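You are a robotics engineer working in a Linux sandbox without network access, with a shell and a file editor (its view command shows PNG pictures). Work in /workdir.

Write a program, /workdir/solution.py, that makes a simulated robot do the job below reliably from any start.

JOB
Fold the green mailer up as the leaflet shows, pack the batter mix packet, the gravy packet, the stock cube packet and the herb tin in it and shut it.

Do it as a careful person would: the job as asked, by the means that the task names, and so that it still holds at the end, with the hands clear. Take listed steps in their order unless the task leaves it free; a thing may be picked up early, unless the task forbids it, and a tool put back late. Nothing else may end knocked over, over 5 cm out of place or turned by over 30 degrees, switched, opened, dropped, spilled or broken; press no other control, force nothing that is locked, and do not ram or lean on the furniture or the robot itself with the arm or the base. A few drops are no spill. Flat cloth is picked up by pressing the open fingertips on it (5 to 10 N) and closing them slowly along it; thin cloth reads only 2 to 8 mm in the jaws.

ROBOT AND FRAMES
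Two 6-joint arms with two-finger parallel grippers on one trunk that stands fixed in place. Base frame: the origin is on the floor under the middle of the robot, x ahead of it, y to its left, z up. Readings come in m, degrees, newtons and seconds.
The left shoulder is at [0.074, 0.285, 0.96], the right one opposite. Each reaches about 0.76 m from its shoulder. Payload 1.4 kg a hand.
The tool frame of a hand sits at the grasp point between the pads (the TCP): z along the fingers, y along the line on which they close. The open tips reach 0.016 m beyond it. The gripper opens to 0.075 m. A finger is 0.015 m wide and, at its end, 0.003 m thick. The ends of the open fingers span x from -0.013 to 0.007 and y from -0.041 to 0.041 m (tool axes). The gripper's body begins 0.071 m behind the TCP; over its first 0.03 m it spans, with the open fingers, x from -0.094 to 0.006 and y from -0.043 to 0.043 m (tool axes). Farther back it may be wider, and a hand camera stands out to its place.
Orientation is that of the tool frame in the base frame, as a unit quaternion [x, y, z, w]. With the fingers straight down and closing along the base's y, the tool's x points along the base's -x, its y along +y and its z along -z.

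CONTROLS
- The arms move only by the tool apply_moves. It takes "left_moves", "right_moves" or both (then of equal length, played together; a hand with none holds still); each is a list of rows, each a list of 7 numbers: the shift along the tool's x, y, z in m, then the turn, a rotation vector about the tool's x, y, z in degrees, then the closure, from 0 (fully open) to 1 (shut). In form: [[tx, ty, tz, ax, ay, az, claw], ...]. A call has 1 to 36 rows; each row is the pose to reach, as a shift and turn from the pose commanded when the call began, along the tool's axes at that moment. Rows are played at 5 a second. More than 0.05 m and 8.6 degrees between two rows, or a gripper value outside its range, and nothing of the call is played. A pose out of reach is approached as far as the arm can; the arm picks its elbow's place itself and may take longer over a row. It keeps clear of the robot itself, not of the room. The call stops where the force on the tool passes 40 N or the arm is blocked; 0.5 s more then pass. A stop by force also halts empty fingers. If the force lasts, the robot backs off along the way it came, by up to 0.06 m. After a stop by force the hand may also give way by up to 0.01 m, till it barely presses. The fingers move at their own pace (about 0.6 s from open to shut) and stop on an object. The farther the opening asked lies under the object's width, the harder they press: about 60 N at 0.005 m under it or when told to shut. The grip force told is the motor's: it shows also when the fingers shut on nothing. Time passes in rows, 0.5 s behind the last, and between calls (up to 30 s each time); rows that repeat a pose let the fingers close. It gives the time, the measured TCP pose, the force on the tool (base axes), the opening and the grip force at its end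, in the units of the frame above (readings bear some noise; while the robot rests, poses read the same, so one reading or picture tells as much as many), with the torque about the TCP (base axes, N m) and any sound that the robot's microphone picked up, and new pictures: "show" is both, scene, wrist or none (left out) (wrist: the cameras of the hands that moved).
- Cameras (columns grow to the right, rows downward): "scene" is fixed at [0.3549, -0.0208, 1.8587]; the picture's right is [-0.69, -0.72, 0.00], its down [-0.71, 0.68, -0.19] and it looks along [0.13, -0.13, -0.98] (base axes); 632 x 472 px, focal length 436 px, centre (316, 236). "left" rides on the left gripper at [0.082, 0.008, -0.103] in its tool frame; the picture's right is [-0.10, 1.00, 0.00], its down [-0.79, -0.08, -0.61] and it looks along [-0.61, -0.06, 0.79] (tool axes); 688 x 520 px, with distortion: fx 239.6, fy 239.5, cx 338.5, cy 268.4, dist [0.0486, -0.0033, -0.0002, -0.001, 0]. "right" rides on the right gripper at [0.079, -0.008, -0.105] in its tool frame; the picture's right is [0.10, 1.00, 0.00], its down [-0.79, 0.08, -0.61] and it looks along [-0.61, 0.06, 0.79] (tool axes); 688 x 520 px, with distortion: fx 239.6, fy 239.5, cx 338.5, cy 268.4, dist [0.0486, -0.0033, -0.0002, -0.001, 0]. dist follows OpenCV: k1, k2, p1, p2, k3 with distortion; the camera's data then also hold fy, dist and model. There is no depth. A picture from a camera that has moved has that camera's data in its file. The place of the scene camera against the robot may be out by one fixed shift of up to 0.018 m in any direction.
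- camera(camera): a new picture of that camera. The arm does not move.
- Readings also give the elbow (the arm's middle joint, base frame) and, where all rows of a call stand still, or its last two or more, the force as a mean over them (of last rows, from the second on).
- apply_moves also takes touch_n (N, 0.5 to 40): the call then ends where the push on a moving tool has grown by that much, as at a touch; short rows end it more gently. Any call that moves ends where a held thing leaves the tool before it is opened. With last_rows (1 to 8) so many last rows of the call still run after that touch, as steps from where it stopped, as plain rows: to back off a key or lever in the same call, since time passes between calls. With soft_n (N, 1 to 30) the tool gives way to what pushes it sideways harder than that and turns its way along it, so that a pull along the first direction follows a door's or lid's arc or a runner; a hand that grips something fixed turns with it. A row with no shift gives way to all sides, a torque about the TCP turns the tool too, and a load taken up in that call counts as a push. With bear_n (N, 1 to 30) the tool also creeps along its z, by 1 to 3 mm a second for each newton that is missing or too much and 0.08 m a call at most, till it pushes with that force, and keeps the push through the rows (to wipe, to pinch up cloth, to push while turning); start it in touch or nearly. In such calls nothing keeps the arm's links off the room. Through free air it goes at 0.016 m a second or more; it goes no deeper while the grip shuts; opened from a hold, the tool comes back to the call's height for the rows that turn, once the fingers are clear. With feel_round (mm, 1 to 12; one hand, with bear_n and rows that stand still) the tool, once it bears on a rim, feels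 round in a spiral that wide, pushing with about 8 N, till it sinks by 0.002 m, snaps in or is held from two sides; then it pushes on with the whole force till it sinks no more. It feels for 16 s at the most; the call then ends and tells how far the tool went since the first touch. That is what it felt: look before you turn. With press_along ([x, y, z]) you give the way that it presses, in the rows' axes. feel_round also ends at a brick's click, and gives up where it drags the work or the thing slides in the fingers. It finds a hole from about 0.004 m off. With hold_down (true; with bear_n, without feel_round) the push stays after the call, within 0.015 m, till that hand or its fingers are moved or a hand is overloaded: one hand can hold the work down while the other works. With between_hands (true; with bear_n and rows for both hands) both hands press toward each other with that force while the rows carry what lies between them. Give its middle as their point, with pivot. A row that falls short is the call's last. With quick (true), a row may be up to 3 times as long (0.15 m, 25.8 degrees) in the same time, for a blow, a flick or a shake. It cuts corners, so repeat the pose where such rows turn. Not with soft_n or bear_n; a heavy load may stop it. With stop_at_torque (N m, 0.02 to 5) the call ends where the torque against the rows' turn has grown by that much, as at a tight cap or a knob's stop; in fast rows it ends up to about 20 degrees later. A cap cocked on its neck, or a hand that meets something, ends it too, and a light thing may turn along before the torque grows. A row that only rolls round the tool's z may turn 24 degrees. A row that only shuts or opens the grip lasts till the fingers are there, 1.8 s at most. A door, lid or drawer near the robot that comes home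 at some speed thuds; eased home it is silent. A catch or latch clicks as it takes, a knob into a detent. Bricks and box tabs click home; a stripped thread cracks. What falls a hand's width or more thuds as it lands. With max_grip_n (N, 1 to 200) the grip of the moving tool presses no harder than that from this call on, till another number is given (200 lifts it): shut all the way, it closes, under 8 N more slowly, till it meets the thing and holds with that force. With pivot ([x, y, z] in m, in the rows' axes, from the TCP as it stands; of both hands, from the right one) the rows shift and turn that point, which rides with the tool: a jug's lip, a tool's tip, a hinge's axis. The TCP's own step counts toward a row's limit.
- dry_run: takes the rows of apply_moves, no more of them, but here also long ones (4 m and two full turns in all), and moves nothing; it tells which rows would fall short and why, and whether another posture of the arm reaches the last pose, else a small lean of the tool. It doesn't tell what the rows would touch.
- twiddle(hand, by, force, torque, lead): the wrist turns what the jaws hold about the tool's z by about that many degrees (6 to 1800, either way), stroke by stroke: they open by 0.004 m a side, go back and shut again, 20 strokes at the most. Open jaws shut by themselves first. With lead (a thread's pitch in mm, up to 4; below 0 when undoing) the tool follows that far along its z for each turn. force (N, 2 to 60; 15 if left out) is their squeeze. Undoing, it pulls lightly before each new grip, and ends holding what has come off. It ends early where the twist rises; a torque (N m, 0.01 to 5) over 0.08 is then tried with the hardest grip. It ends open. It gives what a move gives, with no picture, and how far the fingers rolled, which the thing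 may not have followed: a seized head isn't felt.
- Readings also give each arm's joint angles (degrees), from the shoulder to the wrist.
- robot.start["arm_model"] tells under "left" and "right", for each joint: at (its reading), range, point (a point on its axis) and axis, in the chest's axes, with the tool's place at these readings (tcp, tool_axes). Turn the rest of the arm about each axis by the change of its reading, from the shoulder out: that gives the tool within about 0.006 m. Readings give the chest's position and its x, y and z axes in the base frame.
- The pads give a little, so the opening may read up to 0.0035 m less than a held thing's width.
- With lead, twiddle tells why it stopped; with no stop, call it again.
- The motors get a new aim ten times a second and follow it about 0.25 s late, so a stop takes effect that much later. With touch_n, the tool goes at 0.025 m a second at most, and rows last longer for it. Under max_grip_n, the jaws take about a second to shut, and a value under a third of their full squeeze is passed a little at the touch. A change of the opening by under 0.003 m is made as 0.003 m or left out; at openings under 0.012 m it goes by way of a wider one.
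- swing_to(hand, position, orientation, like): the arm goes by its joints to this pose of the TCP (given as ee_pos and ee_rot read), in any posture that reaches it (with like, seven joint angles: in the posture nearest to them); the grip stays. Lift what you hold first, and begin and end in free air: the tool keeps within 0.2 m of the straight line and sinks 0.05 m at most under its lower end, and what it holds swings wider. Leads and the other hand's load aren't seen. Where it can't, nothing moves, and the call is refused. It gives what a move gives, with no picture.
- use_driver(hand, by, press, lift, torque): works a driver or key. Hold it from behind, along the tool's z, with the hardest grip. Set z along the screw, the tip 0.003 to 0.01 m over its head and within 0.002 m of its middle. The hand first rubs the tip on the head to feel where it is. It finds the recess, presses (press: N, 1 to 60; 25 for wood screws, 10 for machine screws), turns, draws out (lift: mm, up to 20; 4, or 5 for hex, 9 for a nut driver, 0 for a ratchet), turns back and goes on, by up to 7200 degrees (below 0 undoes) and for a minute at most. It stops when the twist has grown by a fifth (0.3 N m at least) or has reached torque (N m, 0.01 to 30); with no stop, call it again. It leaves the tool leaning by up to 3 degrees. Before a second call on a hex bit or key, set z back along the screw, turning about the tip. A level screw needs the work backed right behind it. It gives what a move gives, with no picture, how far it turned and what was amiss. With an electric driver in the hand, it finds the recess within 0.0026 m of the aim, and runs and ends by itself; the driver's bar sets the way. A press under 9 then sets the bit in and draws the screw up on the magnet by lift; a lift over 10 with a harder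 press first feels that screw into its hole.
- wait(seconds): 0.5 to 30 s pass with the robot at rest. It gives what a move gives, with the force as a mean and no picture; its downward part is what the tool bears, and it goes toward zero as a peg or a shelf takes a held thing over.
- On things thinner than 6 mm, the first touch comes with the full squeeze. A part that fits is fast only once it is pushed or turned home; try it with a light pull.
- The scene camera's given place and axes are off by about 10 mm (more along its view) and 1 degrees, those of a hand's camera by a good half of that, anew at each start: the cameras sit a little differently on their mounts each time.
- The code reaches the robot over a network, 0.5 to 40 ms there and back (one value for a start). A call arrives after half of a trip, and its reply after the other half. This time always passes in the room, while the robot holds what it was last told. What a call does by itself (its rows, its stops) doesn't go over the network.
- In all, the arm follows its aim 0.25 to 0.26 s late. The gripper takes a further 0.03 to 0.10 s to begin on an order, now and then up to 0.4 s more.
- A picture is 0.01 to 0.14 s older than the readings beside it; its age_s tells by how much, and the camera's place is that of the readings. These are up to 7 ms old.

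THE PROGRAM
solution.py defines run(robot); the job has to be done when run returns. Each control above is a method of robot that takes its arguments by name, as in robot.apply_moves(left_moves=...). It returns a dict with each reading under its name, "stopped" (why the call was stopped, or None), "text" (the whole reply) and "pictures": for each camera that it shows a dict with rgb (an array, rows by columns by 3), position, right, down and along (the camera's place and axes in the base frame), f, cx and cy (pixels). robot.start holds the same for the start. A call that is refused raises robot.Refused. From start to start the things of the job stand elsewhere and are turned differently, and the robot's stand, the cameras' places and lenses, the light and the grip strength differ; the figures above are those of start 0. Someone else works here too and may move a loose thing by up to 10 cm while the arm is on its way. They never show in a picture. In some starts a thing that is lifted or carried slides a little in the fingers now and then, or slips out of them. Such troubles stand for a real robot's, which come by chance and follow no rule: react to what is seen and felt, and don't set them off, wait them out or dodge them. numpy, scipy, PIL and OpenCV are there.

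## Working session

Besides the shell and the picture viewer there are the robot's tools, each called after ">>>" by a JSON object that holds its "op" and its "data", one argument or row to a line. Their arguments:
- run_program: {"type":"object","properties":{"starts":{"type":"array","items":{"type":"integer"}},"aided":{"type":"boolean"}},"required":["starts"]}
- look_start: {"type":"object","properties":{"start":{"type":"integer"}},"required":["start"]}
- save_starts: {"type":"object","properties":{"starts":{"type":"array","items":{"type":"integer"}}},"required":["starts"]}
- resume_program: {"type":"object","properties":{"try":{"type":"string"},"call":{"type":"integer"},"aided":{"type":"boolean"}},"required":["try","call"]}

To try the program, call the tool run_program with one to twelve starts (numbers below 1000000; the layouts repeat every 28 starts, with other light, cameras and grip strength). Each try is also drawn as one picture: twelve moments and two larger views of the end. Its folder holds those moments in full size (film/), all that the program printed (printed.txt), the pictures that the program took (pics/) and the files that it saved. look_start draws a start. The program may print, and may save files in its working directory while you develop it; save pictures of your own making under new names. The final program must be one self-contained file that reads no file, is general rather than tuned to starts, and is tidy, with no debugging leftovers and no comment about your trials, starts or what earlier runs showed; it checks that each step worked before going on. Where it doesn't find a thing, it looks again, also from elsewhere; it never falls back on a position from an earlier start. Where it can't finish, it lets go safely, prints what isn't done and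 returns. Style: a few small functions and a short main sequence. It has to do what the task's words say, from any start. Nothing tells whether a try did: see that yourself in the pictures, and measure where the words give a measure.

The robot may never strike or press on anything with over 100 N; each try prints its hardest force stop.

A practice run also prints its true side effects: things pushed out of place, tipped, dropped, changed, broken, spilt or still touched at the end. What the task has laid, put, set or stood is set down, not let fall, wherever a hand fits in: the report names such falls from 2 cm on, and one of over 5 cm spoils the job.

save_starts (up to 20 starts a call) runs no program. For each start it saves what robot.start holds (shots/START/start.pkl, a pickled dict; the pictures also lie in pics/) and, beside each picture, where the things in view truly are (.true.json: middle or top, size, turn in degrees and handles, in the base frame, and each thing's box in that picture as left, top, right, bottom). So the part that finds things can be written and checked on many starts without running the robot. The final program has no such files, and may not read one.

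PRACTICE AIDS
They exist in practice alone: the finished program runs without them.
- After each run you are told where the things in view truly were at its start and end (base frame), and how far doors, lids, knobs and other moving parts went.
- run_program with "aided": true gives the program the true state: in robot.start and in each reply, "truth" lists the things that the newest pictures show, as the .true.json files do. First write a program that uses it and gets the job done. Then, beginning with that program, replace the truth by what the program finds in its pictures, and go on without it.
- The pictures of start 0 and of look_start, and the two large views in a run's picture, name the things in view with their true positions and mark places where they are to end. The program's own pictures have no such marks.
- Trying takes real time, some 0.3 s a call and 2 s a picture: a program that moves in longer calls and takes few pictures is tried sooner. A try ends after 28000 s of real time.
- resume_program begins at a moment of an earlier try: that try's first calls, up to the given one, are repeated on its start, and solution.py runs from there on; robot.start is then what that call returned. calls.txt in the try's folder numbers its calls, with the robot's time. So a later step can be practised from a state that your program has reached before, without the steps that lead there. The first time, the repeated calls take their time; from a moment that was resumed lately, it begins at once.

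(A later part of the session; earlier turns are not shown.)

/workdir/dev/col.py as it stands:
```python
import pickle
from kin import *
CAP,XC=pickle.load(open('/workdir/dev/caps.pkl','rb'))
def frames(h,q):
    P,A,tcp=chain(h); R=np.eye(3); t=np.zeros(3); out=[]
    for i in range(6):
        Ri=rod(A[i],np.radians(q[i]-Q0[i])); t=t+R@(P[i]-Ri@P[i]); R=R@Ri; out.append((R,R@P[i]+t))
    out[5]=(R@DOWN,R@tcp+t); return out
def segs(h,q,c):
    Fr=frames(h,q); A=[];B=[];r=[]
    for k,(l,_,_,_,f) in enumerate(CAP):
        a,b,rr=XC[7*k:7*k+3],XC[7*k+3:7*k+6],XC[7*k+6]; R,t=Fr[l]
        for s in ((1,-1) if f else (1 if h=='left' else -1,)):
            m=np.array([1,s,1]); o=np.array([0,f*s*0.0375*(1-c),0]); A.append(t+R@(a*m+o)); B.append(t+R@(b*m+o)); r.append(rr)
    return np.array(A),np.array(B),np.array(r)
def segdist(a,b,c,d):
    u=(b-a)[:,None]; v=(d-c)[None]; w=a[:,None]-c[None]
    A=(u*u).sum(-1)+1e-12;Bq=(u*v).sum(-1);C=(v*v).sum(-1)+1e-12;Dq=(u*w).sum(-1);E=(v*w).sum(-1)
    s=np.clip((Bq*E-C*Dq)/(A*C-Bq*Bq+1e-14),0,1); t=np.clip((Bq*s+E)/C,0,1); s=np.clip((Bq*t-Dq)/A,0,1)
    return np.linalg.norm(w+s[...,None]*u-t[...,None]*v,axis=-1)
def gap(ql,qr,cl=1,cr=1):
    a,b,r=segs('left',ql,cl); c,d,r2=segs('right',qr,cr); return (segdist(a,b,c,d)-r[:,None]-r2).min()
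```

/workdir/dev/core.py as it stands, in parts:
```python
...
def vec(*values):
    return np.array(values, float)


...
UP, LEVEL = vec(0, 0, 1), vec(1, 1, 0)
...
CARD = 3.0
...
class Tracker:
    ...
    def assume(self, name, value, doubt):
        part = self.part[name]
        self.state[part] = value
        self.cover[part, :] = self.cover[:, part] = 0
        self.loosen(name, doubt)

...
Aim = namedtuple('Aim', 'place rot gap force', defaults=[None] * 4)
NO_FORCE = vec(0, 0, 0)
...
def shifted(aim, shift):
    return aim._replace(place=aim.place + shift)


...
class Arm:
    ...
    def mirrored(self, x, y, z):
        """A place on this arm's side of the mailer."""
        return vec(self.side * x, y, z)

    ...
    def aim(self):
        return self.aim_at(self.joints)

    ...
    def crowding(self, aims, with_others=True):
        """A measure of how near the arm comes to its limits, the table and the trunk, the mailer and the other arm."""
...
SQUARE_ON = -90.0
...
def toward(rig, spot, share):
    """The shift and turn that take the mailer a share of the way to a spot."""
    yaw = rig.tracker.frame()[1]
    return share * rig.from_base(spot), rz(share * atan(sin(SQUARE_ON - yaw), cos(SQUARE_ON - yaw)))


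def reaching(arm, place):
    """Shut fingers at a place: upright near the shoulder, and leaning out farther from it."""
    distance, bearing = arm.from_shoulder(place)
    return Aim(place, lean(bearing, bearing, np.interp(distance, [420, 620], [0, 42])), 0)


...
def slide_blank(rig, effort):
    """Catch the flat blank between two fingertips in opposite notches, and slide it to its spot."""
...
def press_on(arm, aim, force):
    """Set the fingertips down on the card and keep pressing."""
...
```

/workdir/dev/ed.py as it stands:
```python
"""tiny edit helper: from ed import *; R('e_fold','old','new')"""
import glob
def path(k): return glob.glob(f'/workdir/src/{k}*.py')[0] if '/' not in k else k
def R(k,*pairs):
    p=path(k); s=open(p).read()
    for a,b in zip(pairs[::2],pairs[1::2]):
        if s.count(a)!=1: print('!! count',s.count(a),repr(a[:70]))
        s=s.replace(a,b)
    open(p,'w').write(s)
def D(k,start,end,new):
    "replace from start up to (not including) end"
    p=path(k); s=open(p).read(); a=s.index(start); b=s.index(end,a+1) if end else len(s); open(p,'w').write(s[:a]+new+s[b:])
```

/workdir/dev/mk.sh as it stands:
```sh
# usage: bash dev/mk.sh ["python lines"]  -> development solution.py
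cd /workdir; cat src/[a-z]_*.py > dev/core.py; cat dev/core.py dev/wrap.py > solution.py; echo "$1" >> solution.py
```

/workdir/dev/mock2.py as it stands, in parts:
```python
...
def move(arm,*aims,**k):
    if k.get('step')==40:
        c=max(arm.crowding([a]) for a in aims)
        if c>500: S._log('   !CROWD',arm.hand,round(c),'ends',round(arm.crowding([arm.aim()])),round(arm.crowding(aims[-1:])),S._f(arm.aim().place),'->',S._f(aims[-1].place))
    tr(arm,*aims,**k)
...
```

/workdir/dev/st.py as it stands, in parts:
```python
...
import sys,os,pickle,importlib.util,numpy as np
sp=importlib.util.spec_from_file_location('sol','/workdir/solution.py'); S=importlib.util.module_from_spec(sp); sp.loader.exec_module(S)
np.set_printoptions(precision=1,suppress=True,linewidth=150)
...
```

```bash
cd /workdir; ls runs | sed -E 's/_start.*//' | uniq | tr '\n' ' ' | cut -c1-200; echo; grep -lE "def (drag|slide|shove|push_blank|move_blank|square)[a-z_]*" runs/*/solution.py | sed -E 's#runs/##; s#/solution.py##' | tr '\n' ' ' | cut -c1-900; echo; for d in $(grep -lE "def (drag|slide|shove|push_blank|move_blank|square)[a-z_]*" runs/*/solution.py); do grep -A1 -hE "def (drag|slide|shove|push_blank|move_blank|square)[a-z_]*" $d | tr '\n' ' ' | cut -c1-200; echo; done | uniq -c
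```

```text
004 005 006 007 008 009 010 011 012 013 014 015 016 017 018 019 020 021 022 023 024 025 026 027 028 029 030 031 032 033 034 035 036 037 038 039 040 041 042 043 044 045 046 047 048 049 050 051 052 053 

091_start12 091_start21 091_start7 091_start9 092_start12 092_start21 092_start7 092_start9 093_start21 094_start9 095_start9 096_start9 097_start9 098_start9 099_start9 100_start9 101_start9 102_start9 103_start9 104_start9 105_start9 106_start9 107_start9 108_start9 109_start9 110_start13 110_start20 110_start21 110_start7 111_start7 112_start7 113_start13 113_start20 113_start21 113_start35 114_start13 114_start20 114_start21 114_start35 115_start0 115_start13 115_start20 115_start7 116_start7 117_start7 118_start13 119_start12 119_start13 119_start3 119_start7 120_start13 121_start13 122_start59 122_start63 122_start65 122_start66 122_start68 122_start72 122_start74 122_start76 123_start101 123_start109 123_start111 123_start59 123_start65 123_start66 123_start68 123_start72 123_start74 123_start85 123_start86 123_start88 

      1 def slide_blank(rig, effort):     """Catch the flat blank between two fingertips in opposite notches, and slide it to its spot.""" 
      1 
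      1 def slide_blank(rig, effort):     """Catch the flat blank between two fingertips in opposite notches, and slide it to its spot.""" 
      1 
      1 def slide_blank(rig, effort):     """Catch the flat blank between two fingertips in opposite notches, and slide it to its spot.""" 
      1 
      1 def slide_blank(rig, effort):     """Catch the flat blank between two fingertips in opposite notches, and slide it to its spot.""" 
      1 
      1 def slide_blank(rig, effort):     """Catch the flat blank between two fingertips in opposite notches, and slide it to its spot.""" 
      1 
      1 def slide_blank(rig, effort):     """Catch the flat blank between two fingertips in opposite notches, and slide it to its spot.""" 
      1 
      1 def slide_blank(rig, effort):     """Catch the flat blank between two fingertips in opposite notches, and slide it to its spot.""" 
      1 
      1 def slide_blank(rig, effort):     """Catch the flat blank between two fingertips in opposite notches, and slide it to its spot.""" 
      1 
      1 def slide_blank(rig, effort):     """Catch the flat blank between two fingertips in opposite notches, and slide it to its spot.""" 
      1 
      1 def slide_blank(rig, effort):     """Catch the flat blank between two fingertips in opposite notches, and slide it to its spot.""" 
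      1 
      1 def slide_blank(rig, effort):     """Catch the flat blank between two fingertips in opposite notches, and slide it to its spot.""" 
      1 
      1 def slide_blank(rig, effort):     """Catch the flat blank between two fingertips in opposite notches, and slide it to its spot.""" 
      1 
      1 def slide_blank(rig, effort):     """Catch the flat blank between two fingertips in opposite notches, and slide it to its spot.""" 
      1 
      1 def slide_blank(rig, effort):     """Catch the flat blank between two fingertips in opposite notches, and slide it to its spot.""" 
      1 
      1 def slide_blank(rig, effort):     """Catch the flat blank between two fingertips in opposite notches, and slide it to its spot.""" 
      1 
      1 def slide_blank(rig, effort):     """Catch the flat blank between two fingertips in opposite notches, and slide it to its spot.""" 
      1 
      1 def slide_blank(rig, effort):     """Catch the flat blank between two fingertips in opposite notches, and slide it to its spot.""" 
      1 
      1 def slide_blank(rig, effort):     """Catch the flat blank between two fingertips in opposite notches, and slide it to its spot.""" 
      1 
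      1 def slide_blank(rig, effort):     """Catch the flat blank between two fingertips in opposite notches, and slide it to its spot.""" 
      1 
      1 def slide_blank(rig, effort):     """Catch the flat blank between two fingertips in opposite notches, and slide it to its spot.""" 
      1 
      1 def slide_blank(rig, effort):     """Catch the flat blank between two fingertips in opposite notches, and slide it to its spot.""" 
      1 
      1 def slide_blank(rig, effort):     """Catch the flat blank between two fingertips in opposite notches, and slide it to its spot.""" 
      1 
      1 def slide_blank(rig, effort):     """Catch the flat blank between two fingertips in opposite notches, and slide it to its spot.""" 
      1 
      1 def slide_blank(rig, effort):     """Catch the flat blank between two fingertips in opposite notches, and slide it to its spot.""" 
      1 
      1 def slide_blank(rig, effort):     """Catch the flat blank between two fingertips in opposite notches, and slide it to its spot.""" 
      1 
      1 def slide_blank(rig, effort):     """Catch the flat blank between two fingertips in opposite notches, and slide it to its spot.""" 
      1 
      1 def slide_blank(rig, effort):     """Catch the flat blank between two fingertips in opposite notches, and slide it to its spot.""" 
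      1 
      1 def slide_blank(rig, effort):     """Catch the flat blank between two fingertips in opposite notches, and slide it to its spot.""" 
      1 
      1 def slide_blank(rig, effort):     """Catch the flat blank between two fingertips in opposite notches, and slide it to its spot.""" 
      1 
      1 def slide_blank(rig, effort):     """Catch the flat blank between two fingertips in opposite notches, and slide it to its spot.""" 
      1 
      1 def slide_blank(rig, effort):     """Catch the flat blank between two fingertips in opposite notches, and slide it to its spot.""" 
      1 
      1 def slide_blank(rig, effort):     """Catch the flat blank between two fingertips in opposite notches, and slide it to its spot.""" 
      1 
      1 def slide_blank(rig, effort):     """Catch the flat blank between two fingertips in opposite notches, and slide it to its spot.""" 
      1 
      1 def slide_blank(rig, effort):     """Catch the flat blank between two fingertips in opposite notches, and slide it to its spot.""" 
      1 
      1 def slide_blank(rig, effort):     """Catch the flat blank between two fingertips in opposite notches, and slide it to its spot.""" 
      1 
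      1 def slide_blank(rig, effort):     """Catch the flat blank between two fingertips in opposite notches, and slide it to its spot.""" 
      1 
      1 def slide_blank(rig, effort):     """Catch the flat blank between two fingertips in opposite notches, and slide it to its spot.""" 
      1 
      1 def slide_blank(rig, effort):     """Catch the flat blank between two fingertips in opposite notches, and slide it to its spot.""" 
      1 
      1 def slide_blank(rig, effort):     """Catch the flat blank between two fingertips in opposite notches, and slide it to its spot.""" 
      1 
      1 def slide_blank(rig, effort):     """Catch the flat blank between two fingertips in opposite notches, and slide it to its spot.""" 
      1 
      1 def slide_blank(rig, effort):     """Catch the flat blank between two fingertips in opposite notches, and slide it to its spot.""" 
      1 
      1 def slide_blank(rig, effort):     """Catch the flat blank between two fingertips in opposite notches, and slide it to its spot.""" 
      1 
      1 def slide_blank(rig, effort):     """Catch the flat blank between two fingertips in opposite notches, and slide it to its spot.""" 
      1 
      1 def slide_blank(rig, effort):     """Catch the flat blank between two fingertips in opposite notches, and slide it to its spot.""" 
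      1 
      1 def slide_blank(rig, effort):     """Catch the flat blank between two fingertips in opposite notches, and slide it to its spot.""" 
      1 
      1 def slide_blank(rig, effort):     """Catch the flat blank between two fingertips in opposite notches, and slide it to its spot.""" 
      1 
      1 def slide_blank(rig, effort):     """Catch the flat blank between two fingertips in opposite notches, and slide it to its spot.""" 
      1 
      1 def slide_blank(rig, effort):     """Catch the flat blank between two fingertips in opposite notches, and slide it to its spot.""" 
      1 
      1 def slide_blank(rig, effort):     """Catch the flat blank between two fingertips in opposite notches, and slide it to its spot.""" 
      1 
      1 def slide_blank(rig, effort):     """Catch the flat blank between two fingertips in opposite notches, and slide it to its spot.""" 
      1 
      1 def slide_blank(rig, effort):     """Catch the flat blank between two fingertips in opposite notches, and slide it to its spot.""" 
      1 
      1 def slide_blank(rig, effort):     """Catch the flat blank between two fingertips in opposite notches, and slide it to its spot.""" 
      1 
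      1 def slide_blank(rig, effort):     """Catch the flat blank between two fingertips in opposite notches, and slide it to its spot.""" 
      1 
      1 def slide_blank(rig, effort):     """Catch the flat blank between two fingertips in opposite notches, and slide it to its spot.""" 
      1 
      1 def slide_blank(rig, effort):     """Catch the flat blank between two fingertips in opposite notches, and slide it to its spot.""" 
      1 
      1 def slide_blank(rig, effort):     """Catch the flat blank between two fingertips in opposite notches, and slide it to its spot.""" 
      1 
      1 def slide_blank(rig, effort):     """Catch the flat blank between two fingertips in opposite notches, and slide it to its spot.""" 
      1 
      1 def slide_blank(rig, effort):     """Catch the flat blank between two fingertips in opposite notches, and slide it to its spot.""" 
      1 
      1 def slide_blank(rig, effort):     """Catch the flat blank between two fingertips in opposite notches, and slide it to its spot.""" 
      1 
      1 def slide_blank(rig, effort):     """Catch the flat blank between two fingertips in opposite notches, and slide it to its spot.""" 
      1 
      1 def slide_blank(rig, effort):     """Catch the flat blank between two fingertips in opposite notches, and slide it to its spot.""" 
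      1 
      1 def slide_blank(rig, effort):     """Catch the flat blank between two fingertips in opposite notches, and slide it to its spot.""" 
      1 
      1 def slide_blank(rig, effort):     """Catch the flat blank between two fingertips in opposite notches, and slide it to its spot.""" 
      1 
      1 def slide_blank(rig, effort):     """Catch the flat blank between two fingertips in opposite notches, and slide it to its spot.""" 
      1 
      1 def slide_blank(rig, effort):     """Catch the flat blank between two fingertips in opposite notches, and slide it to its spot.""" 
      1 
      1 def slide_blank(rig, effort):     """Catch the flat blank between two fingertips in opposite notches, and slide it to its spot.""" 
      1 
      1 def slide_blank(rig, effort):     """Catch the flat blank between two fingertips in opposite notches, and slide it to its spot.""" 
      1 
      1 def slide_blank(rig, effort):     """Catch the flat blank between two fingertips in opposite notches, and slide it to its spot.""" 
      1 
      1 def slide_blank(rig, effort):     """Catch the flat blank between two fingertips in opposite notches, and slide it to its spot.""" 
      1 
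      1 def slide_blank(rig, effort):     """Catch the flat blank between two fingertips in opposite notches, and slide it to its spot.""" 
      1 
      1 def slide_blank(rig, effort):     """Catch the flat blank between two fingertips in opposite notches, and slide it to its spot.""" 
      1 
      1 def slide_blank(rig, effort):     """Catch the flat blank between two fingertips in opposite notches, and slide it to its spot.""" 
      1 
```

```bash
cd /workdir; for d in runs/12[23]_start*; do echo -n "$(basename $d | cut -c1-3,10-): "; grep -E "press_on<hold_floor" $d/log.txt | head -3 | tail -2 | sed -E 's/.*r\(\S+ \S+ (\S+)\) e.*F\(\S+ \S+ (\S+)\).*/z\1 F\2/' | tr '\n' ' '; echo -n ' td: ';  grep -E "touch_down l.* r\(" $d/log.txt | sed -n '2p' | sed -E 's/.*l\(\S+ \S+ (\S+)\) e.*F\(\S+ \S+ (\S+)\) g.*r\(\S+ \S+ (\S+)\) e.*F\(\S+ \S+ (\S+)\).*/L z\1 F\2 R z\3 F\4/' | tr '\n' ' '; awk '/STEP fold the front/{exit} /LOOK slr/' $d/log.txt | sed -E 's/.*at\(([^)]*)\).*/\1/' | sed -n '3~2p' | tr '\n' '|'; echo; done
```

```text
12259: z7 F6 z-1 F23  td: L z2 F5 R z4 F10 415 243 -85|365 194 -87|
12263: z7 F6 z2 F24  td: L z2 F5 R z5 F8 459 275 -142|396 234 -121|368 182 -93|378 173 -86|
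12265: z6 F9 z-1 F20  td: L z2 F8 R z3 F7 310 127 -75|377 168 -89|
12266: z10 F8 z4 F26  td: L z7 F10 R z4 F7 380 189 -89|370 201 -86|
12268: z8 F7 z1 F19  td: L z0 F3 R z6 F13 455 296 -120|398 266 -98|377 251 -87|
12272: z8 F8 z2 F25  td: L z-2 F4 R z5 F8 332 179 -144|375 178 -94|
12274: z6 F5 z1 F25  td: L z0 F4 R z1 F8 367 214 -84|369 213 -85|
12276: z6 F6 z-3 F22  td: L z1 F4 R z3 F8 338 189 -94|358 215 -87|
123101: z3 F4 z-6 F20  td: L z1 F6 R z-3 F0 312 131 -77|307 117 -74|366 193 -90|
123109: z8 F6 z2 F24  td: L z0 F6 R z7 F8 473 271 -85|399 165 -80|380 176 -87|
123111: z4 F3 z-4 F20  td: L z-3 F1 R z-2 F5 364 147 -80|369 167 -87|371 170 -87|
12359: z7 F5 z-1 F22  td: L z2 F4 R z4 F8 415 243 -85|363 190 -87|
12365: z7 F6 z-2 F22  td: L z2 F7 R z3 F7 310 128 -75|376 168 -88|
12366: z10 F6 z2 F24  td: L z7 F11 R z4 F8 380 189 -89|369 202 -86|
12368: z7 F6 z0 F22  td: L z0 F4 R z6 F9 455 296 -120|387 264 -99|364 254 -91|
12372: z8 F8 z0 F23  td: L z-2 F3 R z5 F11 332 179 -144|369 176 -92|379 172 -87|
12374:  td: L z0 F4 R z1 F4 367 214 -84|371 214 -85|367 207 -86|362 205 -85|362 205 -84|364 204 -86|
12385: z8 F9 z0 F24  td: L z2 F10 R z-2 F0 420 128 -109|369 150 -91|379 169 -86|
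12386: z8 F7 z0 F23  td: L z-3 F4 R z3 F10 391 182 -127|375 172 -93|
12388:  td: 297 81 -41|296 82 -41|296 82 -41|
```

```bash
cd /workdir; cp -r src src_123; cd dev; python3 - <<'E'
from ed import *
D('e','def slide_blank','def carry_mailer','''def slide_blank(rig, effort):
    """Press fingertips on both sides of the flat blank, and slide it to its spot."""
    def sliding(arm, y, height=CARD):
        return [reaching(arm, shift + rot @ arm.mirrored(140, y, height))
                for shift, rot in (toward(rig, rig.spot, share) for share in np.linspace(0, 1, 7))]

    ys = {arm: min((0, 40, -40, 95, -95), key=lambda y: arm.crowding(sliding(arm, y, 60), False) // 100)
          for arm in rig.arms.values()}
    for arm, y in ys.items():
        press_on(arm, sliding(arm, y)[0], 7 + effort)
    rig.move({arm: sliding(arm, y) for arm, y in ys.items()}, step=8, track=3, most=3, hold=3)
    rig.move({arm: [Aim(force=NO_FORCE), shifted(arm.aim()._replace(force=NO_FORCE), 60 * UP)] for arm in ys}, hold=0)
    rig.tracker.assume('place', [*rig.spot[:2], SQUARE_ON], vec(10, 10, 3))


''')
E
cd ..; bash dev/mk.sh "STOP=r'raise_front|slide_blank 2'; VERBOSE=('slide_blank',)"; grep -n "def \|argv" dev/mock2.py | head -30
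```

```text
7:    def __init__(s,st):
11:    def reply(s):
15:    def apply_moves(s,**kw):
28:    def wait(s,seconds): s.n+=1; s.t+=seconds; return s.reply()
29:def look(rig):
31:def glance(rig,h): m.pics+=1
34:def move(arm,*aims,**k):
42:m=Mock(int(sys.argv[1])); S.run(m); print('mock done',m.n,'calls',m.pics,'pictures',round(m.t),'s')
```

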